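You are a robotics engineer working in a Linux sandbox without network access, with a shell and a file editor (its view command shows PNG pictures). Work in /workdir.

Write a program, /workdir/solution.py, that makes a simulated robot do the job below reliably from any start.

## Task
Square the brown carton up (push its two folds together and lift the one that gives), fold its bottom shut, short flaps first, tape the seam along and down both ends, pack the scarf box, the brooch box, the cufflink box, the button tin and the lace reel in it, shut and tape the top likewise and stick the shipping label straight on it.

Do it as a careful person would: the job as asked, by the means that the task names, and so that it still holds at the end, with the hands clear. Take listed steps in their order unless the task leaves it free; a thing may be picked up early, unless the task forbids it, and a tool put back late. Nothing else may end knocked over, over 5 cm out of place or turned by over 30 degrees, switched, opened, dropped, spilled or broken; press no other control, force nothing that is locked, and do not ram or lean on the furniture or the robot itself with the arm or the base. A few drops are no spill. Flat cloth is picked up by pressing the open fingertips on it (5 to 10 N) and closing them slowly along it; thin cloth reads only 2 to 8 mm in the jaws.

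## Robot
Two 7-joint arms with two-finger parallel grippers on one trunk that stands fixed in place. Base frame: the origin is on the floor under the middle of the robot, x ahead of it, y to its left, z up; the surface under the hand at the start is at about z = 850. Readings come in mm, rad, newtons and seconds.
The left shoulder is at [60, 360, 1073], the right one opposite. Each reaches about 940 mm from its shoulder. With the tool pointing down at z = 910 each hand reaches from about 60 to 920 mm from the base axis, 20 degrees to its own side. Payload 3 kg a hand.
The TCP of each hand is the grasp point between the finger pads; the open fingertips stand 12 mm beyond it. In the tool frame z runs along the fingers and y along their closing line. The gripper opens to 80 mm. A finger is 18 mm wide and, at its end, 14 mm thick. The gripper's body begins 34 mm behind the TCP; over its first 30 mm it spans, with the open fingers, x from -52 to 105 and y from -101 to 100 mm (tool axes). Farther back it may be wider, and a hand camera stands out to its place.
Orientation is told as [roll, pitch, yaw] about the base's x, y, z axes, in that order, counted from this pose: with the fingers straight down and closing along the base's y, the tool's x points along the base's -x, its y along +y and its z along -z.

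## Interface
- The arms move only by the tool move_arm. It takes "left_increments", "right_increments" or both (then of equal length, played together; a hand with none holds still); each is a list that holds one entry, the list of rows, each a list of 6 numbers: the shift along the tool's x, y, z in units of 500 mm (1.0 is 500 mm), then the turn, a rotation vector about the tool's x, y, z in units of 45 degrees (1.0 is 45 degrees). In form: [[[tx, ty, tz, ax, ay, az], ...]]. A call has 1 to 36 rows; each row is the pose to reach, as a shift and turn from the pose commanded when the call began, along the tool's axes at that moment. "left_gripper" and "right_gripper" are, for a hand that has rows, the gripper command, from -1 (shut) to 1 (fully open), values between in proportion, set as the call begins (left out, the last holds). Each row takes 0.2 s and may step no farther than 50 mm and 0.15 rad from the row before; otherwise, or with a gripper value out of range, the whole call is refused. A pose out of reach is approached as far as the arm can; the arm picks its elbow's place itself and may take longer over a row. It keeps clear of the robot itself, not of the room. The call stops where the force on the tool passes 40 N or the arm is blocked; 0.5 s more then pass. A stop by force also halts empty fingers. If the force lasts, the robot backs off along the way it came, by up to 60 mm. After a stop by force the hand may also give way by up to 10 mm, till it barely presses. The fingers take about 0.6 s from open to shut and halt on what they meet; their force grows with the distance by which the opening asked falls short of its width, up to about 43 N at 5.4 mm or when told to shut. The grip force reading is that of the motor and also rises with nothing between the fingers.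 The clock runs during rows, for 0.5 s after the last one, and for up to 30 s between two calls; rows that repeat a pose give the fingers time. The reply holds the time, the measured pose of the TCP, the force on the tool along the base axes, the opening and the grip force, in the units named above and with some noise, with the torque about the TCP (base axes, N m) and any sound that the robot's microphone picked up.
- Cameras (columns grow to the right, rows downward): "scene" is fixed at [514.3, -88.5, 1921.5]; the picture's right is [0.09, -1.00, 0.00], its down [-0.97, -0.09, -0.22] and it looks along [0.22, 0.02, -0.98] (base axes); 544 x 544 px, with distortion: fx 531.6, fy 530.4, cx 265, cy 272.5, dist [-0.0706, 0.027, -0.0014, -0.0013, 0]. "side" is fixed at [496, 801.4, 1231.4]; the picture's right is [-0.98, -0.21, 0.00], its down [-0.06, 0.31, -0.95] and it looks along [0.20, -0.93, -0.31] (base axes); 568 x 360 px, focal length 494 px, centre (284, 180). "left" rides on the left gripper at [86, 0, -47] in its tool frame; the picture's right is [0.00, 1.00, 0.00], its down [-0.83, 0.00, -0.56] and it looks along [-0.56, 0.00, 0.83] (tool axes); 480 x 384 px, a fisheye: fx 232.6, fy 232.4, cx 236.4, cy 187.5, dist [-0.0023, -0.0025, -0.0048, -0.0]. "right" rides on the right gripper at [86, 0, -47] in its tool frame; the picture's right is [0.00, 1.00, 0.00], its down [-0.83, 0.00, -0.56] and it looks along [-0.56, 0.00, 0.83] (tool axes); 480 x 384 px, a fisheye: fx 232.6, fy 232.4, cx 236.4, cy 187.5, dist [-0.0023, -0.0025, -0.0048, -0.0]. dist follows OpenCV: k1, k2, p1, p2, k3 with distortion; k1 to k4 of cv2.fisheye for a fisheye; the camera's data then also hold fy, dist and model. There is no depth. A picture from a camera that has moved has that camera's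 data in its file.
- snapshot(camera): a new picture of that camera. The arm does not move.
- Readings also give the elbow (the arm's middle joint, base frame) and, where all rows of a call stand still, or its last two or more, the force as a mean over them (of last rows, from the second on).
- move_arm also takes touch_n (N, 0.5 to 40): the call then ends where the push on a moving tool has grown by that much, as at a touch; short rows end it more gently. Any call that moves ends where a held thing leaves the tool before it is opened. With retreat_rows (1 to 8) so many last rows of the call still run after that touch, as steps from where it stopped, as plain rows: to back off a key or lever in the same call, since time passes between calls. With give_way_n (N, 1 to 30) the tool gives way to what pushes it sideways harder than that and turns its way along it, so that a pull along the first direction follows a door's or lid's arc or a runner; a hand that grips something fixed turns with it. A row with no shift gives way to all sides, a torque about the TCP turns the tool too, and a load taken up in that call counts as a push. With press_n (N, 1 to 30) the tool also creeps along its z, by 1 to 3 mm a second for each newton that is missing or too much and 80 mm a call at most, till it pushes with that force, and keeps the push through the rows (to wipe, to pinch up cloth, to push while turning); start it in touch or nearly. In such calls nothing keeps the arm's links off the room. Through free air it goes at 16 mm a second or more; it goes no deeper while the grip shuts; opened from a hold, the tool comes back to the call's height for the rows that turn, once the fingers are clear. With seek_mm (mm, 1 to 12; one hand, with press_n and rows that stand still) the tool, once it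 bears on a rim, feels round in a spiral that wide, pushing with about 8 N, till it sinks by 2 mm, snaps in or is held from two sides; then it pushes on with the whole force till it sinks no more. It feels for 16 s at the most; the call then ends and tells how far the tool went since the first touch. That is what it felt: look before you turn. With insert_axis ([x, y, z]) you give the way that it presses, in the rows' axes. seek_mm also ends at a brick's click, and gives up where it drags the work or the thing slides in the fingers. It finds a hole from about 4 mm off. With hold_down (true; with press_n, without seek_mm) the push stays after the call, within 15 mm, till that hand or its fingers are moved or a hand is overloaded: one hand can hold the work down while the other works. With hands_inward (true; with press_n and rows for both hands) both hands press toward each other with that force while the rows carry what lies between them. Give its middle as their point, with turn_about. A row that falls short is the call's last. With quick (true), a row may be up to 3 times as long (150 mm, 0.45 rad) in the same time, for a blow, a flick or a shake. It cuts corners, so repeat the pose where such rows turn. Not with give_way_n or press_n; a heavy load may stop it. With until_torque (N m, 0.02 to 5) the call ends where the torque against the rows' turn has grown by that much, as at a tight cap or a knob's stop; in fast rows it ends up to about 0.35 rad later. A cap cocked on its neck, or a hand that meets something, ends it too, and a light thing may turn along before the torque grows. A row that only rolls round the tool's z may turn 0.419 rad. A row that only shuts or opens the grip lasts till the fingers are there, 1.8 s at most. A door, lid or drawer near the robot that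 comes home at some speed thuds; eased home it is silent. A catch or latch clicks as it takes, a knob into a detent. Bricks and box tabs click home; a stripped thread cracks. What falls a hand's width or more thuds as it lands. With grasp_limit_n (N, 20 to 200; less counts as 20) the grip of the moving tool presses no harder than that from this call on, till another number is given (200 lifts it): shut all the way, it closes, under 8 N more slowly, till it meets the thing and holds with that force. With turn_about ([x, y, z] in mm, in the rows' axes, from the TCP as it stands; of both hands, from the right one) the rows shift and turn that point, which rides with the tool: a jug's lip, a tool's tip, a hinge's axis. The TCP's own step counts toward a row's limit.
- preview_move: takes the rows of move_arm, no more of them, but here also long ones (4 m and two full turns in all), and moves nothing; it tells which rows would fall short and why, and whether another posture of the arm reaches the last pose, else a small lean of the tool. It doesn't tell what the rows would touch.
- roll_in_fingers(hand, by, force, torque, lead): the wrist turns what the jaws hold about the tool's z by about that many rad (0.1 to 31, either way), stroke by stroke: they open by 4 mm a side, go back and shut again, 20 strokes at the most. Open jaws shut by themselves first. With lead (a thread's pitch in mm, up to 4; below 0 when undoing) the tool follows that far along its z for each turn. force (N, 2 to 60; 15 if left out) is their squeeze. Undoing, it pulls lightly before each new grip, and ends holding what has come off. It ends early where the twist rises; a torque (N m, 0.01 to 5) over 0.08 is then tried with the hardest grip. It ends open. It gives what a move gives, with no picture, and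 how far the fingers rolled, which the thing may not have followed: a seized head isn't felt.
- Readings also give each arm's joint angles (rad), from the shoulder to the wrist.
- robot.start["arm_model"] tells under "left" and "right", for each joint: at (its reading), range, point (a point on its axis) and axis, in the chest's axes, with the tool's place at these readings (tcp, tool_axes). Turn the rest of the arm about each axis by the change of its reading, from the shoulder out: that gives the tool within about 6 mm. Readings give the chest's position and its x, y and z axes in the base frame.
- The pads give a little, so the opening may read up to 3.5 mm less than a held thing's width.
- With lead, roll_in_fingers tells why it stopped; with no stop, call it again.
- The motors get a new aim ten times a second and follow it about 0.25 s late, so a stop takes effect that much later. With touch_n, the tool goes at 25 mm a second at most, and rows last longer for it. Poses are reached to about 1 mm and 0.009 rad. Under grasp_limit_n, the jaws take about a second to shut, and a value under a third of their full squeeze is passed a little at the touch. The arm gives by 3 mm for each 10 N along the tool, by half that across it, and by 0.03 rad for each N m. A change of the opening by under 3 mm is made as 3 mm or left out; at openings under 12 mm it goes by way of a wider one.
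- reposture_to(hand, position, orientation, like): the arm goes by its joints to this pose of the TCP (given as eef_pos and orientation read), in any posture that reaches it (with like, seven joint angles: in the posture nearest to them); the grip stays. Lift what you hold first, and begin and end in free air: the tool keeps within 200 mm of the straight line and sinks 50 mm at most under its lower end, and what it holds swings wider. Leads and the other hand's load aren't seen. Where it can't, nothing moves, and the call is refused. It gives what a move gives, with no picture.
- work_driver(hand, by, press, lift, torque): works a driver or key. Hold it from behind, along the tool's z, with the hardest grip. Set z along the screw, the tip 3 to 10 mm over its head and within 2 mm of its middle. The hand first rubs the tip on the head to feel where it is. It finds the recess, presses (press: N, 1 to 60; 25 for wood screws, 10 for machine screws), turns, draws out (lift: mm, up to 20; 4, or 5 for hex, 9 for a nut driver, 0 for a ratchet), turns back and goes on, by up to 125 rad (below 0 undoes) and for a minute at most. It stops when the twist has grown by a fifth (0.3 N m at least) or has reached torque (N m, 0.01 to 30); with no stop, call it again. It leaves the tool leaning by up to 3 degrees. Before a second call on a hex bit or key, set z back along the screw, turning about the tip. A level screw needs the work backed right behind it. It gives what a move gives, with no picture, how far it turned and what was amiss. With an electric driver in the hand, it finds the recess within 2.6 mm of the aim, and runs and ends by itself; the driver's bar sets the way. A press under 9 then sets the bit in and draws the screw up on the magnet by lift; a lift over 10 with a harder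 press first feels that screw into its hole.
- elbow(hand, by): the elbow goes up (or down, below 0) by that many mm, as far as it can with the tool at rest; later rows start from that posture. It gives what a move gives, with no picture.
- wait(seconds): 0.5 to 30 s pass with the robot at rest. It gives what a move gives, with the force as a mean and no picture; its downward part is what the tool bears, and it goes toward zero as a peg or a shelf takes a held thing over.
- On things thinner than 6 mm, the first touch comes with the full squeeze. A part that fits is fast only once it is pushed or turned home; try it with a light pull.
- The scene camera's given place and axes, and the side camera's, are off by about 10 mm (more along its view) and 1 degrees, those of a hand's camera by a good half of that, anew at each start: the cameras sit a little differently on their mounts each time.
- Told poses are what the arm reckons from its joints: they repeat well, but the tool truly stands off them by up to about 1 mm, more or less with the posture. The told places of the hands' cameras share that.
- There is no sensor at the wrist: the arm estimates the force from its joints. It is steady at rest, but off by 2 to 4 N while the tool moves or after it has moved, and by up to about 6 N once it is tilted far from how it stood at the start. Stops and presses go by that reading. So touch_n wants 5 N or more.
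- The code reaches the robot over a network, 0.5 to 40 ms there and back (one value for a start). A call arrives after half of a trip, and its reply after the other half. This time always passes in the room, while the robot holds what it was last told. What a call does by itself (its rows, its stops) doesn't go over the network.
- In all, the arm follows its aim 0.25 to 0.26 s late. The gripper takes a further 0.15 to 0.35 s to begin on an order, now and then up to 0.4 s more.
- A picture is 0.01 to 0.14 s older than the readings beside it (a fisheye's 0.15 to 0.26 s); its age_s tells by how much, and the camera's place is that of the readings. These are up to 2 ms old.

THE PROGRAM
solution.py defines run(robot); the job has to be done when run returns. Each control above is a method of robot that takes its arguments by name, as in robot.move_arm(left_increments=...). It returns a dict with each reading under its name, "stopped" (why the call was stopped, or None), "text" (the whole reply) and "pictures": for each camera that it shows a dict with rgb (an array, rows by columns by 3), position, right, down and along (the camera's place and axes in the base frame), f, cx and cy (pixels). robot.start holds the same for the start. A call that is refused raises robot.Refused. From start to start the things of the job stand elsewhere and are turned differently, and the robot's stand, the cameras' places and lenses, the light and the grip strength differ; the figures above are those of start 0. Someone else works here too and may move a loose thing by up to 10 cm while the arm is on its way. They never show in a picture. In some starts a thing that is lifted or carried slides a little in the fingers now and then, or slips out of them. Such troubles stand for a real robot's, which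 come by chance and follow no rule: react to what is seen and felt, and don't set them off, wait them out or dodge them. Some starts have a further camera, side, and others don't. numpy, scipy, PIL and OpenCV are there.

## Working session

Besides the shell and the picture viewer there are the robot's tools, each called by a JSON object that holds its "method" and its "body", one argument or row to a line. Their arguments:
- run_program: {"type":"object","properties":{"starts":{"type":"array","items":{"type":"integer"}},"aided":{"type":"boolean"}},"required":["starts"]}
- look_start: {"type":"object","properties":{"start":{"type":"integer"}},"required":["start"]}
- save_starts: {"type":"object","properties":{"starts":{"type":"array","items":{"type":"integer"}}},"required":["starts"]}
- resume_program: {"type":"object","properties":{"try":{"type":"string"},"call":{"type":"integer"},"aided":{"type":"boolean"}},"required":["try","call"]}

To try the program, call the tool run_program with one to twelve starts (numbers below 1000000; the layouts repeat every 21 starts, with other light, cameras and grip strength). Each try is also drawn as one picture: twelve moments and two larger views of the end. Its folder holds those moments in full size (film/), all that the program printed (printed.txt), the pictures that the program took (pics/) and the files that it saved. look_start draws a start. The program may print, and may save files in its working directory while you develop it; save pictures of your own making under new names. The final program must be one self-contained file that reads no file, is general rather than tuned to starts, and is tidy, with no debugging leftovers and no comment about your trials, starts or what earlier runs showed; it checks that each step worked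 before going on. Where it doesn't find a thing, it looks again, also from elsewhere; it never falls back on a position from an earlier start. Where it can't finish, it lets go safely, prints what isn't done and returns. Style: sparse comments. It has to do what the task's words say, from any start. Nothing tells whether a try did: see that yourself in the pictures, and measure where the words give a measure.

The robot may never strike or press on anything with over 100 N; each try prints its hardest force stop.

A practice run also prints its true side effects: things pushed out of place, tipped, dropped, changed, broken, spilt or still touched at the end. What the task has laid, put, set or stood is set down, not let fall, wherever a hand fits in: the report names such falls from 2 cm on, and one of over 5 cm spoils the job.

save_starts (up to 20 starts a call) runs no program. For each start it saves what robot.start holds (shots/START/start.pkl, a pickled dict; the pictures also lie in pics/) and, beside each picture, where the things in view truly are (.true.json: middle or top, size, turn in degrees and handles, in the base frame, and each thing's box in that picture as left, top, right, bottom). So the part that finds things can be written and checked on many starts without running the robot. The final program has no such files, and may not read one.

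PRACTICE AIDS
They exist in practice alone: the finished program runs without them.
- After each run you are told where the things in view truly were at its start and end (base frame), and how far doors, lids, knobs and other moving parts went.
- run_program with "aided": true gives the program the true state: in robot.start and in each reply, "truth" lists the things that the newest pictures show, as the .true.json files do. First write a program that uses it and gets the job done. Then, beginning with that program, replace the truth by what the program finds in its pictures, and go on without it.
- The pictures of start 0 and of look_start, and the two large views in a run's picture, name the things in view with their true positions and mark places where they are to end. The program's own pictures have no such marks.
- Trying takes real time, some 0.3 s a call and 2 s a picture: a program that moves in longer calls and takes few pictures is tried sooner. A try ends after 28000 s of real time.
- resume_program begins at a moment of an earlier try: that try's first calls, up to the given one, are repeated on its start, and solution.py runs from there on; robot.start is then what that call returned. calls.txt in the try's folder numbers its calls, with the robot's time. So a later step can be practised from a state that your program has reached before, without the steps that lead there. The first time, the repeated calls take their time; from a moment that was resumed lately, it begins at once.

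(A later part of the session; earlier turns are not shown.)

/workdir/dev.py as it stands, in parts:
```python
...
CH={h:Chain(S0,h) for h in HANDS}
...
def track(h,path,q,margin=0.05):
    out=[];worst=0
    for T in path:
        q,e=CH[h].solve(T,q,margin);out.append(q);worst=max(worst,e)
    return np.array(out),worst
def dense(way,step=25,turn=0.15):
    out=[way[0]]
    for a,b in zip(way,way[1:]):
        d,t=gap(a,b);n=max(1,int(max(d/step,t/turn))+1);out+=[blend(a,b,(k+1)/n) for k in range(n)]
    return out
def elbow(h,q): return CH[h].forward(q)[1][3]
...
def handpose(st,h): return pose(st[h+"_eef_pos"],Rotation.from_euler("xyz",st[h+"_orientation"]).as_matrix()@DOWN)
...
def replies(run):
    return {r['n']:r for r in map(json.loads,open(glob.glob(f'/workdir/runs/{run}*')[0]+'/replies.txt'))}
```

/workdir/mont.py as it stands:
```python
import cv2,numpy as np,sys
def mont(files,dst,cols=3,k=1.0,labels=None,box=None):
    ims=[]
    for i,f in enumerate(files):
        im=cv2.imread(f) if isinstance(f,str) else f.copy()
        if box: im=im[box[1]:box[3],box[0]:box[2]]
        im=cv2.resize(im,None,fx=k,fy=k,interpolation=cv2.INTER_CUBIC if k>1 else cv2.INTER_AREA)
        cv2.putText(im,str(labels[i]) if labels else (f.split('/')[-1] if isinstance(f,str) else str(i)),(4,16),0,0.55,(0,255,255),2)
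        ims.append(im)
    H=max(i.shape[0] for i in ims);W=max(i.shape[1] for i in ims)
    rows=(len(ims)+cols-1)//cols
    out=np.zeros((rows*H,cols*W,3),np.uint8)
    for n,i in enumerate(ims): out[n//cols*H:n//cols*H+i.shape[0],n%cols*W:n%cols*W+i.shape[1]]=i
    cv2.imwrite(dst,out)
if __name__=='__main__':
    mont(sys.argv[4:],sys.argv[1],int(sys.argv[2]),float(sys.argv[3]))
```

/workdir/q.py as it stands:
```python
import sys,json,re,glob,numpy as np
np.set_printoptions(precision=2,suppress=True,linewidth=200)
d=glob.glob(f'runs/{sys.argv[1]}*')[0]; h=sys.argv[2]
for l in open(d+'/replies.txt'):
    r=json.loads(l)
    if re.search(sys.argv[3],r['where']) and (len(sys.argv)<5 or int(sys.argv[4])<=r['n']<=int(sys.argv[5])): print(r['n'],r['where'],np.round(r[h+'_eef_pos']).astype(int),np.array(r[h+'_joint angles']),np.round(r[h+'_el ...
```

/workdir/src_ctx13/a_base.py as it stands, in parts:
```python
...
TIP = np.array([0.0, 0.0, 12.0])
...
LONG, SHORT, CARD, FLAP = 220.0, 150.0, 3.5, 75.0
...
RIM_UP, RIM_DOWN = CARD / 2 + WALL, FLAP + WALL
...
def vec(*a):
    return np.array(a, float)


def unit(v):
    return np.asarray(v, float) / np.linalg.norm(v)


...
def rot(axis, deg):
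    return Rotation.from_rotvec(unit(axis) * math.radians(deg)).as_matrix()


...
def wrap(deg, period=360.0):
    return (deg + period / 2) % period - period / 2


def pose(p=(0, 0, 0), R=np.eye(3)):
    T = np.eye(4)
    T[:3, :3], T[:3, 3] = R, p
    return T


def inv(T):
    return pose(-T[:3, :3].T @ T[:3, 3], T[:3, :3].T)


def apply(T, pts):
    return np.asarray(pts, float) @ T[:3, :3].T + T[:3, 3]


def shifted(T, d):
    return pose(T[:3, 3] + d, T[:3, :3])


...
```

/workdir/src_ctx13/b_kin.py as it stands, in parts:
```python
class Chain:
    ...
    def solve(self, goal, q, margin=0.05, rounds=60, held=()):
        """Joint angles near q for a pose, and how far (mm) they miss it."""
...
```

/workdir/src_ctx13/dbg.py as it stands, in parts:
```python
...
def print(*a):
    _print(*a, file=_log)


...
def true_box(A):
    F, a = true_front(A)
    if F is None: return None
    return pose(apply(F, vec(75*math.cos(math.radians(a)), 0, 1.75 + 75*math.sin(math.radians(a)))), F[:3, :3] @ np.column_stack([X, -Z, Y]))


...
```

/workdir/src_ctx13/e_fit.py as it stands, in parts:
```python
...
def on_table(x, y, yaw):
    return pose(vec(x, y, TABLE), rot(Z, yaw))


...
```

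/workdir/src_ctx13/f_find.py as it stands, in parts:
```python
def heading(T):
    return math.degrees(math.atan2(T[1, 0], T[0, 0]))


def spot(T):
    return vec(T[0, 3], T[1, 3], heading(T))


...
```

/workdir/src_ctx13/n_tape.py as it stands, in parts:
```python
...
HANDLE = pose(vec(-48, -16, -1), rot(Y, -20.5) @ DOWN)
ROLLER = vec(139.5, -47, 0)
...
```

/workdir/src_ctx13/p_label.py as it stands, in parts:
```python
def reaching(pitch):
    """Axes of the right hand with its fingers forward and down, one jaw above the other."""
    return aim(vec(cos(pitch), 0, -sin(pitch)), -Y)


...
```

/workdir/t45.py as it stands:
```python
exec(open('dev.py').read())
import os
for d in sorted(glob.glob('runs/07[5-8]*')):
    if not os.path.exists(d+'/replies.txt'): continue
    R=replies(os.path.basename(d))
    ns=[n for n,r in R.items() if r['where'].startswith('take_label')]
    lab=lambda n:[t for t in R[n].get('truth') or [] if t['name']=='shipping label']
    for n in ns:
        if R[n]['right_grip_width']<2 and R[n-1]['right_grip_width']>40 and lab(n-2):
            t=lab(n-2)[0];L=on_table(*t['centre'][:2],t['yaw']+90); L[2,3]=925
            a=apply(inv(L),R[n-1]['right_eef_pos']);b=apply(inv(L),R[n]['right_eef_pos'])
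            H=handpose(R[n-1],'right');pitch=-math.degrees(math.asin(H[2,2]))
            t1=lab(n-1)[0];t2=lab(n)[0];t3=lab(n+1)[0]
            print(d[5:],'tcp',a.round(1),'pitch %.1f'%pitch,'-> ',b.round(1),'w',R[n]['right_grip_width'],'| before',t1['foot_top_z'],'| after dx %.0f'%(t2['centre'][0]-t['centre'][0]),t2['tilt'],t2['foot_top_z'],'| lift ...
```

```bash
cd /workdir && sed -i 's/if R\[n\]\[.right_grip_width.\]<2 and/if n+1 in R and R[n]["right_grip_width"]<2 and/' t45.py && sed -i 's/lab=lambda n:\[t for t in R\[n\]/lab=lambda n:[t for t in R.get(n,{})/' t45.py && python3 t45.py; grep -n "def find_label" -A22 src/f_find.py
```

```text
075_start30 tcp [-46.9   9.   12.6] pitch 39.7 ->  [-47.1   9.5  20.6] w 1.8 | before [924.0, 926.0] | after dx 7 0 [925.0, 945.0] | lifted rel [ 45. -14. -36.] F [-2. -0. 12.]
075_start33 tcp [-46.5  10.4  12.1] pitch 39.4 ->  [-43.7  10.7  19.2] w 0.6 | before [924.0, 926.0] | after dx -5 41 [925.0, 973.0] | lifted rel [ 36. -11. -34.] F [ 6. -3.  9.]
075_start34 tcp [-47.5   9.9  13.8] pitch 39.9 ->  [-46.1  11.9  23. ] w 0.6 | before [924.0, 926.0] | after dx -1 41 [925.0, 973.0] | lifted rel [ 45. -14. -36.] F [ 2. -0. 17.]
076_start39 tcp [-46.4  11.2  13.4] pitch 39.6 ->  [-46.6  11.2  20.6] w 1.7 | before [924.0, 926.0] | after dx 8 0 [925.0, 945.0] | lifted rel [ 43. -14. -37.] F [-2. -1. 11.]
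076_start40 tcp [-47.2  10.6  12.9] pitch 40.1 ->  [-44.   10.   22.1] w 0.8 | before [924.0, 926.0] | after dx 2 38 [925.0, 970.0] | lifted rel [ 45.  -9. -37.] F [-1. -3. 10.]
078_start38 tcp [-47.8  11.5  12.7] pitch 40.0 ->  [-47.2  11.8  21.9] w 0.4 | before [924.0, 926.0] | after dx -4 39 [925.0, 972.0] | lifted rel [ 42.  -9. -35.] F [-1.  0.  6.]
078_start41 tcp [-46.5  10.4  12.2] pitch 40.4 ->  [-45.7  10.2  22.2] w 0.3 | before [924.0, 926.0] | after dx -3 40 [925.0, 972.0] | lifted rel [ 42. -10. -35.] F [1. 0. 8.]
078_start42 tcp [-48.6   9.9  13.1] pitch 40.1 ->  [-46.4  10.1  23.4] w 0.7 | before [924.0, 926.0] | after dx 13 0 [925.0, 945.0] | lifted rel [ 52. -10. -39.] F [4. 2. 5.]
078_start42 tcp [-51.4   8.9  12.9] pitch 40.0 ->  [-50.9   9.4  18.1] w 0.5 | before [914.0, 927.0] | after dx 1 13 [919.0, 944.0] | lifted rel [ 44.  -7. -36.] F [ 2. -1. -2.]
078_start43 tcp [-47.2  11.3  12.7] pitch 40.0 ->  [-45.9  10.3  24.1] w 0.4 | before [924.0, 926.0] | after dx 0 40 [925.0, 973.0] | lifted rel [ 47.  -5. -37.] F [ 2. -3. 11.]
078_start44 tcp [-46.5   8.2  12. ] pitch 40.0 ->  [-45.3   8.   20.6] w 0.4 | before [924.0, 926.0] | after dx -5 40 [925.0, 972.0] | lifted rel [ 38.  -8. -34.] F [ 1. -1.  5.]
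078_start46 tcp [-48.2  11.   12.7] pitch 39.9 ->  [-45.9  10.7  22.4] w 0.3 | before [924.0, 926.0] | after dx 5 0 [925.0, 949.0] | lifted rel [ 42. -10. -36.] F [ 6. -2.  5.]
078_start47 tcp [-46.8  11.   13.2] pitch 40.0 ->  [-45.4  10.8  22.2] w 0.3 | before [924.0, 926.0] | after dx 5 0 [925.0, 950.0] | lifted rel [ 40. -13. -36.] F [-2.  2.  4.]
078_start52 tcp [-46.4  10.7  13.1] pitch 39.9 ->  [-45.1  10.6  20.8] w 0.4 | before [924.0, 926.0] | after dx -2 31 [925.0, 963.0] | lifted rel [ 38.  -8. -35.] F [ 1. -2.  1.]
078_start56 tcp [-49.6  11.6  12. ] pitch 40.0 ->  [-47.8  11.6  21.4] w 0.4 | before [924.0, 926.0] | after dx -4 39 [925.0, 971.0] | lifted rel [ 42. -11. -35.] F [3. 3. 8.]
74:def find_label(views, near=(910, -350), reach=(130, 150), height=75, yaw=0):
75-    """The label, by default on its feeder, x along its length and away from the robot."""
76-    found = []
77-    for middle, _ in patches(views, (205, 200, 192), height, 40, near, reach, 3):
78-        place, _, score = fit(views, rigid(rectangle((-58, 58), (-38.5, 38.5), height, 6)), (*middle, yaw), (40, 25))
79-        found.append((shifted(on_table(*place), height * Z), score))
80-    return max(found, key=lambda f: f[1])
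81-
82-
83-def tape_share(view, B, top):
84-    """The share of the seam that has the tape's warmer colour on both of its sides."""
85-    rgb = plan_view(view.pic, B @ pose(top * Z), np.arange(-102, 103, 4.0), vec(-52, 52, -8, 8)) + 12.0
86-    warmth = np.log(rgb[..., 0] / rgb[..., 2])
87-    return (warmth[2:].min(0) > np.median(warmth[:2]) + 0.12).mean()
88-
89-
90-def solid(size, base):
91-    """The edges and the body of a box or, if it is as long as wide, of a drum."""
92-    x, y, top = size[0] / 2, size[1] / 2, base + size[2]
93-    if x == y:
94-        return rigid(np.vstack([circle(0, 0, top, x), circle(0, 0, base, x, 14)]), block(pose(), (-22, 22), (-22, 22), (base - 1, top - 1)))
95-    posts = [outline([(a, b, base), (a, b, top)], False) for a in (-x, x) for b in (-y, y)]
96-    return rigid(np.vstack([rectangle((-x, x), (-y, y), top, 5), rectangle((-x, x), (-y, y), base), *posts]),
```

```bash
cd /workdir && cat > t46.py <<'E'
exec(open('dev.py').read())
c=CH['right']
for seed,held in (((-1.1,1.0,1.5,1.8,-2,0.6,-0.5),[2]),((-1.1,1.0,1.5,1.8,-2,0.6,-0.5),[1])):
  print(seed,held)
  for x,y,yaw in ((840,-240,5),(840,-440,-8),(840,-440,8),(900,-350,0),(990,-240,8),(990,-440,-8),(990,-440,8),(990,-240,-8)):
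    L=shifted(on_table(x,y,yaw),75*Z)
    near=lambda x,y,z,pitch=30: L @ pose(vec(x - 39, y + 10, z + 5) - reaching(40) @ TIP, reaching(pitch))
    q,m=c.solve(near(-130,0,220),seed,held=held)
    B=on_table(680,-50,-11);LL=B@pose(vec(-5,-27,RIM_UP+CARD))
    hold=lambda pitch,z: LL @ pose(vec(-19, 10, z) - reaching(pitch) @ vec(0, 0, 32), reaching(pitch))
    way=[near(-130,0,220),near(-70,0,120),near(-110,50,190),near(-110,-50,190),near(-70,0,120),near(-30,0,10,40),near(0,0,0,40),near(-20,0,60,40),near(-60,0,150),shifted(hold(30,100),vec(40,-150,10)),hold(30,100),hold(50,0)]
    Q,w=track('right',dense(way),q)
    E=np.array([elbow('right',k) for k in Q])
    print((x,y,yaw),'miss %.0f %.0f'%(m,w),q.round(1),'q6 %.2f..%.2f'%(Q[:,5].min(),Q[:,5].max()),'q2max %.2f'%Q[:,1].max(),'q4min %.2f'%Q[:,3].min(),'elbow y %.0f z %.0f'%(E[:,1].min(),E[:,2].min()))
print(c.low,c.high)
E
python3 t46.py
```

```text
(-1.1, 1.0, 1.5, 1.8, -2, 0.6, -0.5) [2]
(840, -240, 5) miss 0 22 [-1.5 -0.1  1.5  1.9 -2.5 -0.2  1.1] q6 -0.53..0.00 q2max -0.08 q4min 1.40 elbow y -347 z 1218
(840, -440, -8) miss 1 33 [-1.7 -0.1  1.5  1.9 -2.8 -0.2  1.3] q6 -0.53..-0.01 q2max -0.07 q4min 1.46 elbow y -371 z 1217
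(840, -440, 8) miss 14 0 [-1.8  0.3  1.5  2.2 -1.3 -0.2 -0.8] q6 -0.41..1.04 q2max 0.99 q4min 1.74 elbow y -592 z 1207
(900, -350, 0) miss 0 0 [-1.4  0.5  1.5  2.  -1.8  0.3 -0.2] q6 0.25..0.99 q2max 1.08 q4min 1.56 elbow y -539 z 1183
(990, -240, 8) miss 0 0 [-1.   1.   1.5  1.7 -1.9  0.6 -0.5] q6 0.56..1.23 q2max 1.47 q4min 1.03 elbow y -554 z 1080
(990, -440, -8) miss 0 0 [-1.2  1.   1.5  1.7 -1.9  0.7 -0.4] q6 0.61..1.24 q2max 1.44 q4min 1.06 elbow y -591 z 1087
(990, -440, 8) miss 0 0 [-1.3  1.1  1.5  1.7 -1.6  0.5 -1. ] q6 0.37..1.20 q2max 1.49 q4min 1.05 elbow y -613 z 1073
(990, -240, -8) miss 0 0 [-0.8  1.   1.5  1.7 -2.   1.  -0.2] q6 0.80..1.27 q2max 1.44 q4min 0.99 elbow y -537 z 1088
(-1.1, 1.0, 1.5, 1.8, -2, 0.6, -0.5) [1]
(840, -240, 5) miss 0 0 [-1.4  1.   1.8  2.3 -2.   0.8 -0.3] q6 0.72..1.34 q2max 1.25 q4min 1.81 elbow y -613 z 1152
(840, -440, -8) miss 0 0 [-1.7  1.   1.8  2.3 -2.   0.8 -0.3] q6 0.68..1.33 q2max 1.24 q4min 1.83 elbow y -635 z 1154
(840, -440, 8) miss 0 0 [-1.8  1.   1.7  2.2 -1.7  0.4 -0.8] q6 0.31..1.29 q2max 1.24 q4min 1.78 elbow y -642 z 1149
(900, -350, 0) miss 0 0 [-1.4  1.   1.7  2.1 -2.   0.7 -0.4] q6 0.63..1.33 q2max 1.32 q4min 1.59 elbow y -618 z 1129
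(990, -240, 8) miss 0 0 [-1.   1.   1.5  1.7 -1.9  0.6 -0.5] q6 0.55..1.22 q2max 1.46 q4min 1.03 elbow y -552 z 1081
(990, -440, -8) miss 0 0 [-1.2  1.   1.5  1.8 -1.9  0.7 -0.4] q6 0.63..1.27 q2max 1.45 q4min 1.06 elbow y -594 z 1085
(990, -440, 8) miss 0 0 [-1.3  1.   1.4  1.7 -1.5  0.4 -1. ] q6 0.28..1.07 q2max 1.44 q4min 1.05 elbow y -604 z 1083
(990, -240, -8) miss 0 0 [-0.8  1.   1.5  1.7 -2.   1.  -0.2] q6 0.81..1.31 q2max 1.46 q4min 0.99 elbow y -546 z 1085
[-2.86 -1.73 -2.86  0.47 -2.86 -0.58 -3.65] [2.86 1.73 2.86 3.04 2.86 3.12 2.08]
```

```bash
cd /workdir && cat ed.py; cat t43.py; python3 t43.py 075 | cut -c1-220
```

```text
def sub(f,a,b,n=1):
    s=open('/workdir/src/'+f).read(); assert s.count(a)>=1,(f,a); open('/workdir/src/'+f,'w').write(s.replace(a,b) if n==0 else s.replace(a,b,n))
def between(f,a,b,new):
    s=open('/workdir/src/'+f).read(); i=s.index(a); j=s.index(b,i) if b else len(s); open('/workdir/src/'+f,'w').write(s[:i]+new+s[j:])
exec(open("dev.py").read())
for d in sorted(glob.glob("runs/0[7-9]*_start*")):
    if int(d[5:8])<int(sys.argv[1]): continue
    s="";gf=0
    for l in open(d+"/replies.txt"):
        if '"tape_' not in l[:60] and '"put_gun' not in l[:60]: continue
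        r=json.loads(l);w=r['where'].split(':')[0]
        g=[t for t in r.get('truth') or [] if t['name']=='red tape gun']
        if not g or 'handles' not in g[0] or not 20<r['right_grip_width']<35: continue
        if w=='put_gun':
            if s: print(d[5:].replace("_start","/"),"g%.0f"%gf,s,"slid %.0f"%h[0]); s=""
            continue
        G=handpose(r,'right')@inv(HANDLE);gf=r['right_grasp_force']
        c=apply(inv(G),g[0]['centre']);h=apply(inv(G),g[0]['handles'][0]);e=c-h;h[0]+=94
        rip=len(re.findall(r'\brip\b',r['text']))
        if rip or s: s+=" %.0f"%(math.degrees(math.atan2(e[1],e[0]))-10.5)+"r"*rip+"S"*("snap" in r['text'])
075/30 g30  0r 0 0 5 7rrS 0r -0rrr -0 -0 0rrr -0 -0 0 0 -0 1 -0 -0 -1 -0 0 -0rr -1 -0S -1 slid 0
075/30 g30  0r 1rrS 0r 0rr 0 0 -0rrrr -1 -0 -2r -4rrS -4 -1S -1 slid -0
075/32 g29  2rr 2r 1rr 1 1 -0rrrr -0 -0 -1r -1r -2 -1S -2 slid -2
075/32 g30  0r 1rrS 2r 5rr 4 4 4rrrr -1 -2 -2r -3rrrS -3 -1S -2 slid 2
075/33 g32  1rr 1r 0rr 0 0 0rrrr -1 0 -2r -4r -2 -1S -1 slid -2
075/33 g32  0r 1rrS 0r 0rr 0 0 -0rrrr -0 -0 -2r -4rrS -2 -1S -1 slid 3
075/34 g41  0rr -0r 0rr 0 0 -0rrrr -0 0 -0r -1r -0 -1S -0 slid -3
075/34 g42  -0r 0rrS 0r 0rr 1 0 -0rrrr -1 -0 -0r -1rrS -1 -1S -0 slid 2
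075/35 g39  1rr 0r 0rr 0 0 -0rrrr -0 -0 -1r -1r -1 -1S -1 slid -2
076/36 g30  1rr -0r 0rr -0 -0 -0rrrr -0 0 -3r -6r -6 -2S -1 slid -2
076/36 g30  0r 2rrS 2r 1rr 1 1 1rrrr 0 -0 -3r -4rrS -5 -1S -1 slid -0
076/39 g24  1rr 0r 1rr 0 0 0rrrr -0 -1 -4r -7r -7 -4S -3 slid 1
076/39 g24  1r 2rrS 3r 8rr 7 7 7rrrr -3 -2 -4r -6rrS -7 -3S -3 slid 6
076/40 g31  1rr 1r 4rr 4 4 4rrrr -1 -1 -4r -5r -5 -2S -2 slid 4
076/40 g31  0r 1rrr 0 0rr 0 0 0rrrr 0 -0 -1r -3rrS -3 -1S -1 slid -1
076/42 g44  1rr 0r 1rr 0 1 1rrrr -0 -1 -0r -1r -1 -1S -0 slid 3
076/42 g43  0r 0rrS 0r 3rr 2 2 3rrrr -1 -1 -1r -1rrS -1 -1S -0 slid 5
076/56 g29  1rr 1r 2rr 2 2 2rrrr -0 -1 -3r -6r -6 -3S -4 slid 2
077/38 g22  8rr 2r 8r 8 8 8rrrr -2r -2 -7r -16r -16 -4S -4 slid 11
078/38 g21  8rr 2r 9r 9 9 9rrrr -3r -3 -7 -8 -8 -9 -9 -12r -12 -3S -3 slid 10
078/38 g21  1r 9rS 2r 4rr 4 4 4rrrr -2 -1 -4r -7rrS -7 -2S -3 slid 3
078/41 g30  1rr 0r 0rr 0 0 0rrrr -0 0 -3r -5r -5 -2S -2 slid -1
078/41 g30  0r 1rrS 0r 0rr 0 0 0rrrr -0 -0 -2r -4rrS -5 -2S -2 slid -1
078/42 g44  0rr -1r -0rr 1 0 0rrrr 0 -0 -1r -2r -2 -1S -1 slid -2
078/42 g44  -0r 1rrS 1r 1rr 1 1 1rrrr -0 -0 -0r -1rrS -1 -0S -0 slid 2
078/43 g34  1rr 1r 1rr 0 0 0rrrr -1 -0 -3r -4r -4 -1S -2 slid -2
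078/43 g34  1rrrS 0r 0rr 1 1 -1rrrr 0 -0 -1r -3rrS -3 -2S -1 slid -0
078/44 g34  1rr 0r 5rr 4 4 4rrrr -1 -1 -2r -3r -2 -2S -1 slid 3
078/44 g35  0r 1rrS 1r 2rr 2 2 2rrrr -1 -1 -2r -2rrS -3 -1S -1 slid 3
078/45 g27  4rr 2r 8r 7 7 7rrrr 6r 6 6 19r 20 -3 -5 -9S -9 -9 -9 -13 -13 slid 10
078/46 g44  0rr -0r -0rr 0 0 -0rrrr -1 0 -0r -1r -1 -0S -1 slid 1
078/46 g44  -0rr 0r 0rr 0 1 -0rrrr 0 0 -1r -2rrS -3 -1S -0 slid 1
078/47 g28  4rr 2r 1rr 1 0 0rrrr 0 -0 -1r -2r -3 -1S -1 slid -1
078/47 g29  1r 3rrS 1rr 1rr 1 1 -0rrrr -0 -1 -1r -4rrS -4 -1S 0 slid -1
078/52 g34  1rr 1r -0rr 0 -0 -0rrrr 0 0 -1r -2r -2 -1S -1 slid -2
078/52 g34  0rrS 0rr -1 -0rr -0 -0 0rrrr 0 -0 -1r -3rrS -3 -1S -2 slid -2
078/56 g29  1rr 1r 5rr 4 4 4rrrr -1 -1 -5r -6r -7 -4S -4 slid 3
078/56 g29  1r 1rrS -0r 0rr 0 0 -0rrrr -0 -0 -1r -5rrS -5 -3S -3 slid -2
```

```bash
cd /workdir && cat t40.py; python3 t40.py 078_start45 | cut -c1-200 | head -50
```

```text
exec(open("dev.py").read())
import re
for run in sys.argv[1:]:
    R=[json.loads(l) for l in open(f"runs/{run}/replies.txt")]
    for r in R:
        w=r['where'].split(':')[0]
        if w in('tape_end','tape_seam','take_gun','put_gun') and 20<r['right_grip_width']<35:
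            g=[t for t in r.get('truth') or [] if t['name']=='red tape gun']
            if not g or 'handles' not in g[0]: continue
            G=handpose(r,'right')@inv(HANDLE)
            c=apply(inv(G),g[0]['centre']);h=apply(inv(G),g[0]['handles'][0])
            d=c-h
            print(run,r['n'],r['where'],'centre',c.round(),'handle',h.round(),'pry %.1f'%(math.degrees(math.atan2(d[1],d[0]))-9.7),'tilt %.1f'%math.degrees(math.asin(d[2]/np.linalg.norm(d))),'w',r['right_grip_width'],np.round(r['right_force'],1),len(re.findall(r'\brip\b',r['text'])))
078_start45 130 take_gun:995 centre [2. 2. 0.] handle [-92. -16.  -1.] pry 0.9 tilt 0.7 w 21.8 [ 0.3  0.8 -3.6] 0
078_start45 131 tape_seam:1065 centre [2. 2. 1.] handle [-92. -16.  -1.] pry 0.9 tilt 1.0 w 21.8 [ 0.2  1.3 -1.6] 0
078_start45 132 tape_seam:1067 centre [1. 1. 2.] handle [-92. -16.  -0.] pry 0.6 tilt 1.2 w 21.8 [ 0.2  1.8 -1.8] 0
078_start45 133 tape_seam:1068 centre [1. 1. 1.] handle [-91. -16.  -1.] pry 0.7 tilt 0.8 w 21.8 [-0.5  2.  -1.7] 0
078_start45 134 tape_seam:1069 centre [2. 1. 1.] handle [-92. -16.  -1.] pry 0.6 tilt 1.4 w 21.8 [-0.6  1.9 -1.5] 0
078_start45 135 tape_end:1043 centre [2. 1. 1.] handle [-92. -16.  -1.] pry 0.6 tilt 1.4 w 21.8 [-0.6  2.  -1.4] 0
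078_start45 136 tape_end:1044 centre [2. 1. 1.] handle [-91. -16.  -1.] pry 0.7 tilt 1.2 w 21.8 [ 2.   2.3 -2.1] 0
078_start45 137 tape_end:1046 centre [1. 5. 1.] handle [-91. -18.  -1.] pry 4.6 tilt 1.3 w 22.9 [ 5.8  1.6 -3.4] 2
078_start45 138 tape_seam:1071 centre [2. 3. 1.] handle [-91. -18.  -1.] pry 3.0 tilt 1.4 w 22.6 [3.8 2.5 3.1] 1
078_start45 139 tape_seam:1072 centre [1. 8. 2.] handle [-90. -22.  -1.] pry 8.7 tilt 1.7 w 24.8 [1.7 2.3 4.5] 1
078_start45 140 tape_seam:1075 centre [1. 8. 2.] handle [-89. -21.  -1.] pry 8.2 tilt 1.8 w 24.4 [0.9 2.7 6.8] 0
078_start45 141 tape_seam:1077 centre [1. 8. 2.] handle [-89. -21.  -1.] pry 8.2 tilt 1.8 w 24.4 [1.2 2.6 7. ] 0
078_start45 142 tape_seam:1078 centre [1. 8. 1.] handle [-90. -21.  -1.] pry 8.2 tilt 1.3 w 24.4 [0.8 1.2 5.1] 4
078_start45 143 tape_seam:1079 centre [2. 7. 1.] handle [-89. -20.  -2.] pry 6.8 tilt 1.5 w 23.7 [-1.4  2.8  4.6] 1
078_start45 144 tape_end:1043 centre [1. 6. 1.] handle [-90. -20.  -2.] pry 6.6 tilt 1.5 w 23.7 [-5.9  2.9  6.2] 0
078_start45 145 tape_end:1044 centre [1. 7. 2.] handle [-90. -20.  -2.] pry 7.1 tilt 2.7 w 24.1 [-0.7  2.4  6.4] 0
078_start45 146 tape_end:1046 centre [-4. 17.  3.] handle [-86. -29.  -4.] pry 19.9 tilt 4.6 w 29.6 [0.3 4.1 7.8] 1
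078_start45 147 tape_end:1049 centre [-4. 18.  4.] handle [-86. -30.  -5.] pry 20.9 tilt 4.9 w 30.0 [1.1 2.6 6.9] 0
078_start45 148 tape_end:1043 centre [ 6. -1.  8.] handle [-87. -14.  -5.] pry -1.8 tilt 8.1 w 22.6 [ 1.   3.  -1.3] 0
078_start45 149 tape_end:1044 centre [ 7. -4.  9.] handle [-86. -13.  -6.] pry -4.4 tilt 8.8 w 23.7 [-6.9  2.  -0.4] 0
078_start45 150 tape_end:1046 centre [ 8. -8. 10.] handle [-85. -10.  -7.] pry -8.6 tilt 10.6 w 25.2 [-4.8  2.2 -1.2] 0
078_start45 151 tape_end:1049 centre [ 8. -8. 10.] handle [-86. -10.  -8.] pry -8.4 tilt 10.6 w 25.2 [ 0.9  2.3 -1.3] 0
078_start45 152 tape_end:1043 centre [ 8. -7. 10.] handle [-86. -10.  -6.] pry -8.2 tilt 9.9 w 25.2 [ 0.7  2.5 -0.2] 0
078_start45 153 tape_end:1044 centre [ 8. -7. 10.] handle [-85.  -9.  -7.] pry -8.4 tilt 10.6 w 25.2 [ 0.   2.7 -1.4] 0
078_start45 154 tape_end:1046 centre [  9. -12.  12.] handle [-84.  -7.  -8.] pry -12.5 tilt 12.4 w 26.6 [-6.   2.7 -1.4] 0
078_start45 155 tape_end:1049 centre [  8. -11.  12.] handle [-84.  -7.  -9.] pry -12.5 tilt 12.6 w 26.6 [ 1.6  1.8 -1.4] 0
078_start45 160 put_gun:1015 centre [ 8.  1. -8.] handle [-84. -16.   4.] pry 1.2 tilt -7.6 w 21.8 [ 0.7  0.5 -3.3] 0
078_start45 161 put_gun:1016 centre [ 9.  2. -1.] handle [-85. -16.  -1.] pry 0.8 tilt 0.1 w 21.8 [1.1 0.7 0.8] 0
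```

```bash
cd /workdir && cat > t47.py <<'E'
exec(open("dev.py").read())
# true roller in the true carton frame
for run in sys.argv[1:]:
    R=replies(run);print('##',run)
    for n,r in R.items():
        w=r['where'].split(':')[0]
        if w in('tape_end','tape_seam') and 20<r['right_grip_width']<35:
            g=[t for t in r.get('truth') or [] if t['name']=='red tape gun']
            if not g or 'handles' not in g[0]: continue
            A=types.SimpleNamespace(last=r)
            C=true_box(A)
            if C is None: continue
            yaw=wrap(heading(C),180);B=on_table(*C[:2,3],yaw)
            H=handpose(r,'right');G=H@inv(HANDLE)
            c=np.array(g[0]['centre']);h=np.array(g[0]['handles'][0])
            ex=unit(c-h);ez=unit(G[:3,2]-ex*(G[:3,2]@ex));Rg=np.column_stack([ex,np.cross(ez,ex),ez])@rot(Z,-10.3)
            ro=apply(inv(B),c+Rg@(ROLLER-vec(2,1,0)));nom=apply(inv(B),apply(G,ROLLER))
            F=B[:3,:3].T@np.array(r['right_force'])
            print(n,r['where'],'true roller',(ro-vec(0,0,105)).round(),'by hand',(nom-vec(0,0,105)).round(),'w',r['right_grip_width'],'F',F.round(),'rips',len(re.findall(r'\brip\b',r['text'])),'B',spot(B).round(),'snap'*('snap' in r['text']))
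E
python3 t47.py 078_start45 078_start38 076_start39 | cut -c1-200 | awk 'NR<62'
```

```text
## 078_start45
131 tape_seam:1065 true roller [152.  -2.  86.] by hand [150.   1.  86.] w 21.8 F [ 0.  1. -2.] rips 0 B [674. -79.  -6.] 
132 tape_seam:1067 true roller [149.  -3.  87.] by hand [149.   1.  87.] w 21.8 F [ 0.  2. -2.] rips 0 B [675. -79.  -6.] 
133 tape_seam:1068 true roller [145.  -2.  18.] by hand [144.   1.  17.] w 21.8 F [-1.  2. -2.] rips 0 B [675. -79.  -6.] 
134 tape_seam:1069 true roller [144.  -3.  17.] by hand [144.   1.  17.] w 21.8 F [-1.  2. -2.] rips 0 B [674. -79.  -6.] 
135 tape_end:1043 true roller [144.  -3.  17.] by hand [144.   1.  17.] w 21.8 F [-1.  2. -1.] rips 0 B [674. -79.  -6.] 
136 tape_end:1044 true roller [128.  -4.  18.] by hand [127.   0.  17.] w 21.8 F [ 2.  2. -2.] rips 0 B [674. -79.  -6.] 
137 tape_end:1046 true roller [129.  -4.  67.] by hand [115.  -0.  69.] w 22.9 F [ 6.  2. -3.] rips 2 B [673. -79.  -6.] 
138 tape_seam:1071 true roller [121.  -4.  83.] by hand [112.   0.  83.] w 22.6 F [4. 3. 3.] rips 1 B [675. -79.  -6.] 
139 tape_seam:1072 true roller [59. -4. 90.] by hand [33.  1. 84.] w 24.8 F [1. 2. 4.] rips 1 B [675. -79.  -6.] 
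140 tape_seam:1075 true roller [62. -4. 90.] by hand [37.  2. 84.] w 24.4 F [1. 3. 7.] rips 0 B [671. -80.  -5.] 
141 tape_seam:1077 true roller [62. -4. 90.] by hand [37.  2. 84.] w 24.4 F [1. 3. 7.] rips 0 B [671. -80.  -5.] 
142 tape_seam:1078 true roller [-79.  -2.  90.] by hand [-104.    2.   83.] w 24.4 F [1. 1. 5.] rips 4 B [671. -79.  -5.] 
143 tape_seam:1079 true roller [-110.   -1.   91.] by hand [-126.    3.   76.] w 23.7 F [-2.  3.  5.] rips 1 B [671. -79.  -5.] 
144 tape_end:1043 true roller [-120.   -3.   86.] by hand [-131.    2.   68.] w 23.7 F [-6.  2.  6.] rips 0 B [671. -79.  -5.] 
145 tape_end:1044 true roller [-104.   -4.   89.] by hand [-115.    5.   70.] w 24.1 F [-1.  2.  6.] rips 0 B [678. -77.  -2.] 
146 tape_end:1046 true roller [-80.  -9.  88.] by hand [-103.    6.   27.] w 29.6 F [0. 4. 8.] rips 1 B [678. -77.  -2.] 
147 tape_end:1049 true roller [-109.   -9.   89.] by hand [-133.    6.   26.] w 30.0 F [1. 3. 7.] rips 0 B [678. -77.  -2.] 
148 tape_end:1043 true roller [-141.  -19.   56.] by hand [-137.    6.   63.] w 22.6 F [ 1.  3. -1.] rips 0 B [677. -77.  -2.] 
149 tape_end:1044 true roller [-130.  -22.   45.] by hand [-120.    6.   60.] w 23.7 F [-7.  2. -0.] rips 0 B [677. -77.  -2.] 
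150 tape_end:1046 true roller [-132.  -28.  -12.] by hand [-112.    5.   13.] w 25.2 F [-5.  2. -1.] rips 0 B [677. -77.  -2.] snap
151 tape_end:1049 true roller [-154.  -26.   -8.] by hand [-136.    6.   17.] w 25.2 F [ 1.  2. -1.] rips 0 B [677. -78.  -2.] 
152 tape_end:1043 true roller [-153.  -25.   41.] by hand [-136.    6.   66.] w 25.2 F [ 1.  3. -0.] rips 0 B [677. -78.  -2.] 
153 tape_end:1044 true roller [-133.  -27.   41.] by hand [-115.    5.   66.] w 25.2 F [-0.  3. -1.] rips 0 B [677. -78.  -2.] 
154 tape_end:1046 true roller [-131.  -34.  -20.] by hand [-102.    3.   15.] w 26.6 F [-6.  2. -1.] rips 0 B [677. -78.  -2.] 
155 tape_end:1049 true roller [-163.  -32.  -16.] by hand [-135.    6.   19.] w 26.6 F [ 2.  2. -1.] rips 0 B [677. -78.  -2.] 
## 078_start38
131 tape_seam:1065 true roller [147.   0.  88.] by hand [147.  -0.  88.] w 22.0 F [ 0.  0. -2.] rips 0 B [672. -37.  -7.] 
132 tape_seam:1067 true roller [147.   2.  87.] by hand [145.   1.  87.] w 22.0 F [ 1.  0. -2.] rips 0 B [672. -38.  -7.] 
133 tape_seam:1068 true roller [140.  -0.  18.] by hand [141.   0.  18.] w 22.0 F [ 1. -1. -2.] rips 0 B [672. -38.  -7.] 
134 tape_seam:1069 true roller [140.  -0.  18.] by hand [141.   0.  18.] w 22.0 F [ 1. -1. -2.] rips 0 B [672. -38.  -7.] 
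135 tape_end:1043 true roller [140.  -0.  18.] by hand [141.   0.  18.] w 22.0 F [ 1. -1. -2.] rips 0 B [672. -38.  -7.] 
136 tape_end:1044 true roller [128.  -1.  18.] by hand [126.  -0.  18.] w 22.0 F [ 6.  1. -3.] rips 0 B [672. -38.  -7.] 
137 tape_end:1046 true roller [128.  -3.  69.] by hand [100.  -0.  73.] w 24.9 F [ 5.  1. -5.] rips 2 B [671. -38.  -7.] 
138 tape_seam:1071 true roller [121.  -1.  82.] by hand [112.   0.  84.] w 22.6 F [5. 1. 1.] rips 1 B [672. -38.  -7.] 
139 tape_seam:1072 true roller [61. -1. 90.] by hand [29.  0. 84.] w 25.3 F [ 2. -0.  4.] rips 1 B [672. -38.  -7.] 
140 tape_seam:1075 true roller [61. -2. 91.] by hand [31. -0. 85.] w 25.1 F [1. 1. 4.] rips 0 B [671. -37.  -7.] 
141 tape_seam:1077 true roller [62. -3. 91.] by hand [30. -1. 85.] w 25.1 F [1. 1. 4.] rips 0 B [671. -36.  -7.] 
142 tape_seam:1078 true roller [-82.  -5.  91.] by hand [-112.   -3.   83.] w 24.9 F [3. 1. 2.] rips 4 B [671. -36.  -8.] 
143 tape_seam:1079 true roller [-139.   -4.   60.] by hand [-135.   -5.   69.] w 23.0 F [ 1. -0. -4.] rips 1 B [671. -36.  -8.] 
144 tape_end:1043 true roller [-139.   -3.   55.] by hand [-138.   -3.   64.] w 23.0 F [ 1.  0. -2.] rips 0 B [671. -36.  -8.] 
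145 tape_end:1044 true roller [-128.   -5.   43.] by hand [-119.   -2.   63.] w 24.1 F [-4.  0. -2.] rips 0 B [671. -36.  -8.] 
146 tape_end:1046 true roller [-126.   -7.   -8.] by hand [-115.   -2.   16.] w 25.1 F [-3.  1. -1.] rips 0 B [671. -36.  -8.] 
147 tape_end:1049 true roller [-148.   -8.   -6.] by hand [-136.   -3.   18.] w 25.1 F [ 2. -0. -3.] rips 0 B [671. -36.  -8.] 
148 tape_end:1043 true roller [-148.   -8.   42.] by hand [-136.   -3.   67.] w 25.1 F [ 1.  1. -5.] rips 0 B [671. -36.  -8.] 
149 tape_end:1044 true roller [-129.   -7.   41.] by hand [-116.   -3.   66.] w 25.1 F [-0. -0. -3.] rips 0 B [671. -36.  -8.] 
150 tape_end:1046 true roller [-127.   -9.  -16.] by hand [-108.   -3.   17.] w 26.2 F [-3.  1. -1.] rips 1 B [671. -36.  -8.] 
151 tape_seam:1081 true roller [-147.  -13.  -14.] by hand [-127.   -4.   19.] w 26.2 F [ 2.  2. -3.] rips 0 B [671. -36.  -7.] 
152 tape_seam:1082 true roller [-164. -208.  125.] by hand [-158. -205.  135.] w 23.2 F [ 1.  1. -4.] rips 0 B [671. -36.  -7.] snap
153 tape_seam:1083 true roller [-165. -207.  125.] by hand [-158. -204.  134.] w 23.2 F [ 2.  1. -4.] rips 0 B [671. -36.  -8.] 
338 tape_seam:1065 true roller [145.  -7.  19.] by hand [144.  -1.  15.] w 22.0 F [ 1. -0. -3.] rips 0 B [674. -41. -11.] 
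339 tape_seam:1067 true roller [143.  -8.  20.] by hand [143.  -1.  15.] w 22.0 F [ 1. -0. -3.] rips 0 B [674. -41. -11.] 
340 tape_seam:1068 true roller [139. -10. -50.] by hand [140.  -1. -55.] w 22.0 F [ 0.  1. -3.] rips 0 B [674. -41. -11.] 
341 tape_seam:1069 true roller [138.  -8. -50.] by hand [139.  -1. -54.] w 22.0 F [ 0. -0. -3.] rips 0 B [674. -41. -11.] 
342 tape_end:1043 true roller [139. -10. -50.] by hand [139.  -1. -54.] w 22.0 F [ 0. -0. -3.] rips 0 B [674. -41. -11.] 
343 tape_end:1044 true roller [128.  -9. -50.] by hand [124.  -2. -54.] w 22.2 F [ 7.  0. -3.] rips 1 B [674. -41. -11.] 
344 tape_end:1046 true roller [128. -10.  -0.] by hand [98. -3. -1.] w 25.1 F [ 6. -0. -4.] rips 1 B [674. -41. -11.] snap
345 tape_seam:1071 true roller [117.  -9.  13.] by hand [110.  -1.  10.] w 22.6 F [ 5.  1. -1.] rips 1 B [674. -41. -11.] 
346 tape_seam:1072 true roller [40. -8. 17.] by hand [26. -1. 12.] w 23.2 F [ 2. -0.  4.] rips 2 B [674. -41. -11.] 
347 tape_seam:1075 true roller [40. -6. 17.] by hand [28. -0. 12.] w 23.0 F [1. 0. 4.] rips 0 B [673. -41. -11.] 
348 tape_seam:1077 true roller [40. -6. 17.] by hand [28. -1. 12.] w 23.0 F [ 2. -0.  3.] rips 0 B [673. -41. -11.] 
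```

```bash
cd /workdir && grep -n "tape_end(A\|END - 2[0-9]" src_ctx9/n_tape.py src_ctx10/n_tape.py src_ctx11/n_tape.py src_ctx12/n_tape.py; cat t16.py | head -60; cat exp/ends.py
```

```text
src_ctx10/n_tape.py:57:def tape_end(A, B, top, out, slope, heights, push):
src_ctx10/n_tape.py:81:    wall = tape_end(A, B, top, 1, 85, (-TAIL, -3), 8)
src_ctx10/n_tape.py:90:    roll(A, B, top, [(-END - 14, 7, 54), (-END - 22, 0, 36)], step=12, turn=0.08)
src_ctx10/n_tape.py:91:    wall = tape_end(A, B, top, -1, 22, (-8, -TAIL), 4)
src_ctx11/n_tape.py:75:def tape_end(A, B, top, out, slope, heights, push):
src_ctx11/n_tape.py:106:    wall = tape_end(A, B, top, 1, 85, (-TAIL, -3), 8)
src_ctx11/n_tape.py:115:    roll(A, B, top, [(-END - 14, 7, 54), (-END - 22, 0, 36)], step=12, turn=0.08)
src_ctx11/n_tape.py:116:    wall = tape_end(A, B, top, -1, 22, (-8, -TAIL), 4)
src_ctx12/n_tape.py:75:def tape_end(A, B, top, out, slope, heights, push):
src_ctx12/n_tape.py:106:    wall = tape_end(A, B, top, 1, 85, (-TAIL, -3), 8)
src_ctx12/n_tape.py:115:    roll(A, B, top, [(-END - 14, 7, 54), (-END - 22, 0, 36)], step=12, turn=0.08)
src_ctx12/n_tape.py:116:    wall = tape_end(A, B, top, -1, 22, (-8, -TAIL), 4)
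exec(open('dev.py').read()); exec(open('dry.py').read())
Arms.look=lambda s,h,way=None,**o:(s.go(h,way,hold=2,**o) if way is not None else None)
find_carton=lambda views,B,rim,shape,play,spread=0:(B,np.array(shape,float),1)
find_tube=lambda v,F:(F,42,1)
find_flat=lambda v,F,s:(F,1)
find_gun=lambda *a:(room.gun,1)
find_label=lambda *a:(room.label if len(a)<4 else room.carton,1)
find_thing=lambda v,n,*a:(room.things[n],1); stays=lambda *a:True
tape_share=lambda *a:1
_mv=Fake.move_arm
def mv(s,**k):
    r=_mv(s,**k); fn=[f.name for f in traceback.extract_stack()]
    if 'touch_n' in k and 'slide_flat' in fn: r['stopped']='touch'
    r['text']='rip rip'; r['left_force']=[0,0,8]
    if 'grasp_limit_n' in k and k['grasp_limit_n']==20: r['left_grip_width']=W[0]-1
    if 'grip_handle' in fn: r['right_grip_width']=22
    if 'take_label' in fn: r['right_grip_width']=.6
    return r
Fake.move_arm=mv
_tg,_pg=take_gun,put_gun
def take_gun(A,G): r=_tg(A,G); Fake.gun=True; return r
def put_gun(A,G): _pg(A,G); Fake.gun=False
W=[0]
_rf=reach_for
def reach_for(*a):
    r=_rf(*a); W[0]=r[1]; return r
_tape=tape
def tape(A,room,rim):
    _tape(A,room,rim); B=room.carton
    if len(sys.argv)>4:
        A.look("right", viewing(apply(B, vec(-END, 0, rim - 40)), 190, heading(B) + 50, 38))
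        A.go("right", viewing(apply(B, (rim - 10) * Z), 300, heading(B) + 65, 50))
        A.look("right", viewing(apply(B, vec(END, 0, rim - 40)), 170, heading(B) + 110, 68))
        A.go("right", viewing(apply(B, (rim - 10) * Z), 300, heading(B) + 65, 50))
n=int(sys.argv[1]); edge=float(sys.argv[2]); T=true(n)
room=types.SimpleNamespace(edge=edge)
room.things={k:shifted(tframe(T[k]),(8+THINGS[k][0][2])*Z) for k in THINGS}
room.mat=apply(tframe(T['brooch box']),[(-48,-126,0),(143,-126,0),(143,126,0),(-48,126,0)])
room.gun=shifted(on_table(edge+200,float(sys.argv[3]),0),29*Z); room.label=shifted(tframe(T['shipping label'],90),75*Z)
room.carton=tframe(T['brown carton'])
lay_out(room)
print(spot(room.flat),spot(room.work))
A=Arms(Fake()); Fake.near=18
for h,t in zip(HANDS,(vec(720, 170, TABLE), vec(730, -270, TABLE))): A.ready(h,viewing(t,300,5,68))
for st in list(STEPS.values())[1:]:
    print('==',st.__name__,round(A.robot.clock),A.robot.calls); st(A,room)
A.ready("right", PARK["right"])

ENDS = True
```

```bash
cd /workdir && python3 q.py 078_start38 right 'tape_' 142 153 | cut -c1-150;python3 q.py 078_start38 right 'tape_' 349 358 | cut -c1-150; python3 q.py 078_start38 left 'tape_' 145 146 | cut -c1-150; grep -n "def find_gun" -B22 -A14 src/f_find.py
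```

```text
142 tape_seam:1078 [ 506  -16 1220] [ 0.3  -0.32  0.2   2.32  1.63  0.76  0.79] [  33 -351 1398]
143 tape_seam:1079 [ 408   -5 1163] [ 0.36 -0.53  0.36  2.62  2.16  0.63  0.02] [ -38 -366 1385]
144 tape_end:1043 [ 374    0 1121] [ 0.31 -0.57  0.49  2.74  2.49  0.72 -0.45] [ -56 -356 1378]
145 tape_end:1044 [ 393   -3 1120] [ 0.28 -0.52  0.47  2.71  2.45  0.75 -0.46] [ -39 -349 1384]
146 tape_end:1046 [ 398   -3 1073] [ 0.24 -0.4   0.5   2.74  2.53  0.84 -0.61] [  -4 -335 1392]
147 tape_end:1049 [ 375   -1 1073] [ 0.27 -0.47  0.52  2.78  2.6   0.82 -0.62] [ -26 -342 1388]
148 tape_end:1043 [ 375   -1 1121] [ 0.32 -0.57  0.48  2.74  2.51  0.73 -0.48] [ -55 -357 1379]
149 tape_end:1044 [ 394   -3 1120] [ 0.28 -0.52  0.47  2.71  2.47  0.75 -0.49] [ -38 -350 1384]
150 tape_end:1046 [ 404   -5 1073] [ 0.24 -0.38  0.48  2.73  2.52  0.85 -0.62] [   2 -335 1393]
151 tape_seam:1081 [ 387   -2 1078] [ 0.27 -0.44  0.49  2.75  2.55  0.81 -0.58] [ -18 -341 1390]
152 tape_seam:1082 [ 421 -208 1268] [ 0.21 -0.83 -0.15  2.62  1.22  1.09  0.92] [-112 -408 1347]
153 tape_seam:1083 [ 422 -208 1268] [ 0.21 -0.83 -0.15  2.62  1.22  1.09  0.92] [-111 -408 1347]
349 tape_seam:1078 [ 506   -9 1147] [ 0.32 -0.23  0.25  2.39  1.87  0.68  0.52] [  58 -340 1399]
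350 tape_seam:1079 [ 409   10 1089] [ 0.33 -0.38  0.44  2.64  2.51  0.67 -0.35] [   5 -341 1394]
351 tape_end:1043 [ 377   16 1045] [ 0.28 -0.35  0.56  2.75  2.79  0.81 -0.8 ] [   7 -329 1394]
352 tape_end:1044 [ 395   11 1045] [ 0.25 -0.31  0.54  2.72  2.73  0.83 -0.8 ] [  22 -326 1396]
353 tape_end:1046 [401  10 998] [ 0.21 -0.15  0.55  2.73  2.76  0.94 -0.93] [  74 -313 1396]
354 tape_seam:1081 [ 384   14 1004] [ 0.24 -0.2   0.56  2.75  2.81  0.92 -0.9 ] [  54 -316 1397]
355 tape_seam:1082 [ 410 -193 1193] [ 0.23 -0.86 -0.09  2.81  1.38  0.95  0.77] [-120 -409 1341]
356 tape_seam:1083 [ 411 -193 1193] [ 0.23 -0.86 -0.09  2.81  1.38  0.94  0.77] [-119 -409 1341]
145 tape_end:1044 [ 672   28 1044] [-0.66  1.43  1.66  1.65 -0.97  1.15 -0.78] [ 356  487 1125]
146 tape_end:1046 [ 672   28 1044] [-0.66  1.43  1.66  1.65 -0.97  1.15 -0.78] [ 356  487 1125]
42-
43-def flat_edges():
44-    parts = [outline([(40, -125.7, 10), (259, -125.7, 7), (259, 125.7, 7), (40, 125.7, 10)], False),
45-             outline([(40, -121.6, 10), (-107, -123, 6), (-107, 123, 6), (40, 121.6, 10)], False)]
46-    parts += [outline([(u, 53 * side, 10), (u, 121 * side, 10)], False, 4) for u in (37.5, 42.5) for side in (1, -1)]
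47-    return carried(pose(-75 * X), np.vstack(parts))
48-
49-
50-def find_flat(views, near, spread):
51-    """The frame of the flat carton's lower long wall, x towards the fold that lifts."""
52-    place, _, score = fit(views, rigid(flat_edges()), spot(near @ pose(75 * X)), spread)
53-    return on_table(*place) @ pose(-75 * X), score
54-
55-
56-def find_mat(views):
57-    """The corners of the mat that the things lie on."""
58-    (middle, _), = patches(views, (125, 88, 105), 5, 110, (740, 230), (180, 200))
59-    corners = [(-95, -126, 5), (95, -126, 5), (95, 126, 5), (-95, 126, 5)]
60-    place, _, score = fit(views, rigid(outline(corners)), (*middle, 0), (45, 90))
61-    return apply(on_table(*place), corners), score
62-
63-
64:def find_gun(views, near=(780, -440), reach=(140, 180)):
65-    edges = np.vstack([circle(0, 0, 53, 38.3), circle(0, 0, 53, 53.5),
66-                       outline([(-76, -16, 41), (-187, -16, 41), (-187, -38, 41), (-76, -38, 41)], False, 5)])
67-    found = []
68-    for middle, _ in patches(views, (175, 52, 45), 53, 38, near, reach, 2):
69-        place, _, score = fit(views, rigid(edges), (*middle, 0), (20, 40))
70-        found.append((on_table(*place) @ pose(vec(-36, -10, 29)), score))
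71-    return max(found, key=lambda f: f[1])
72-
73-
74-def find_label(views, near=(910, -350), reach=(130, 150), height=75, yaw=0):
75-    """The label, by default on its feeder, x along its length and away from the robot."""
76-    found = []
77-    for middle, _ in patches(views, (205, 200, 192), height, 40, near, reach, 3):
78-        place, _, score = fit(views, rigid(rectangle((-58, 58), (-38.5, 38.5), height, 6)), (*middle, yaw), (40, 25))
```

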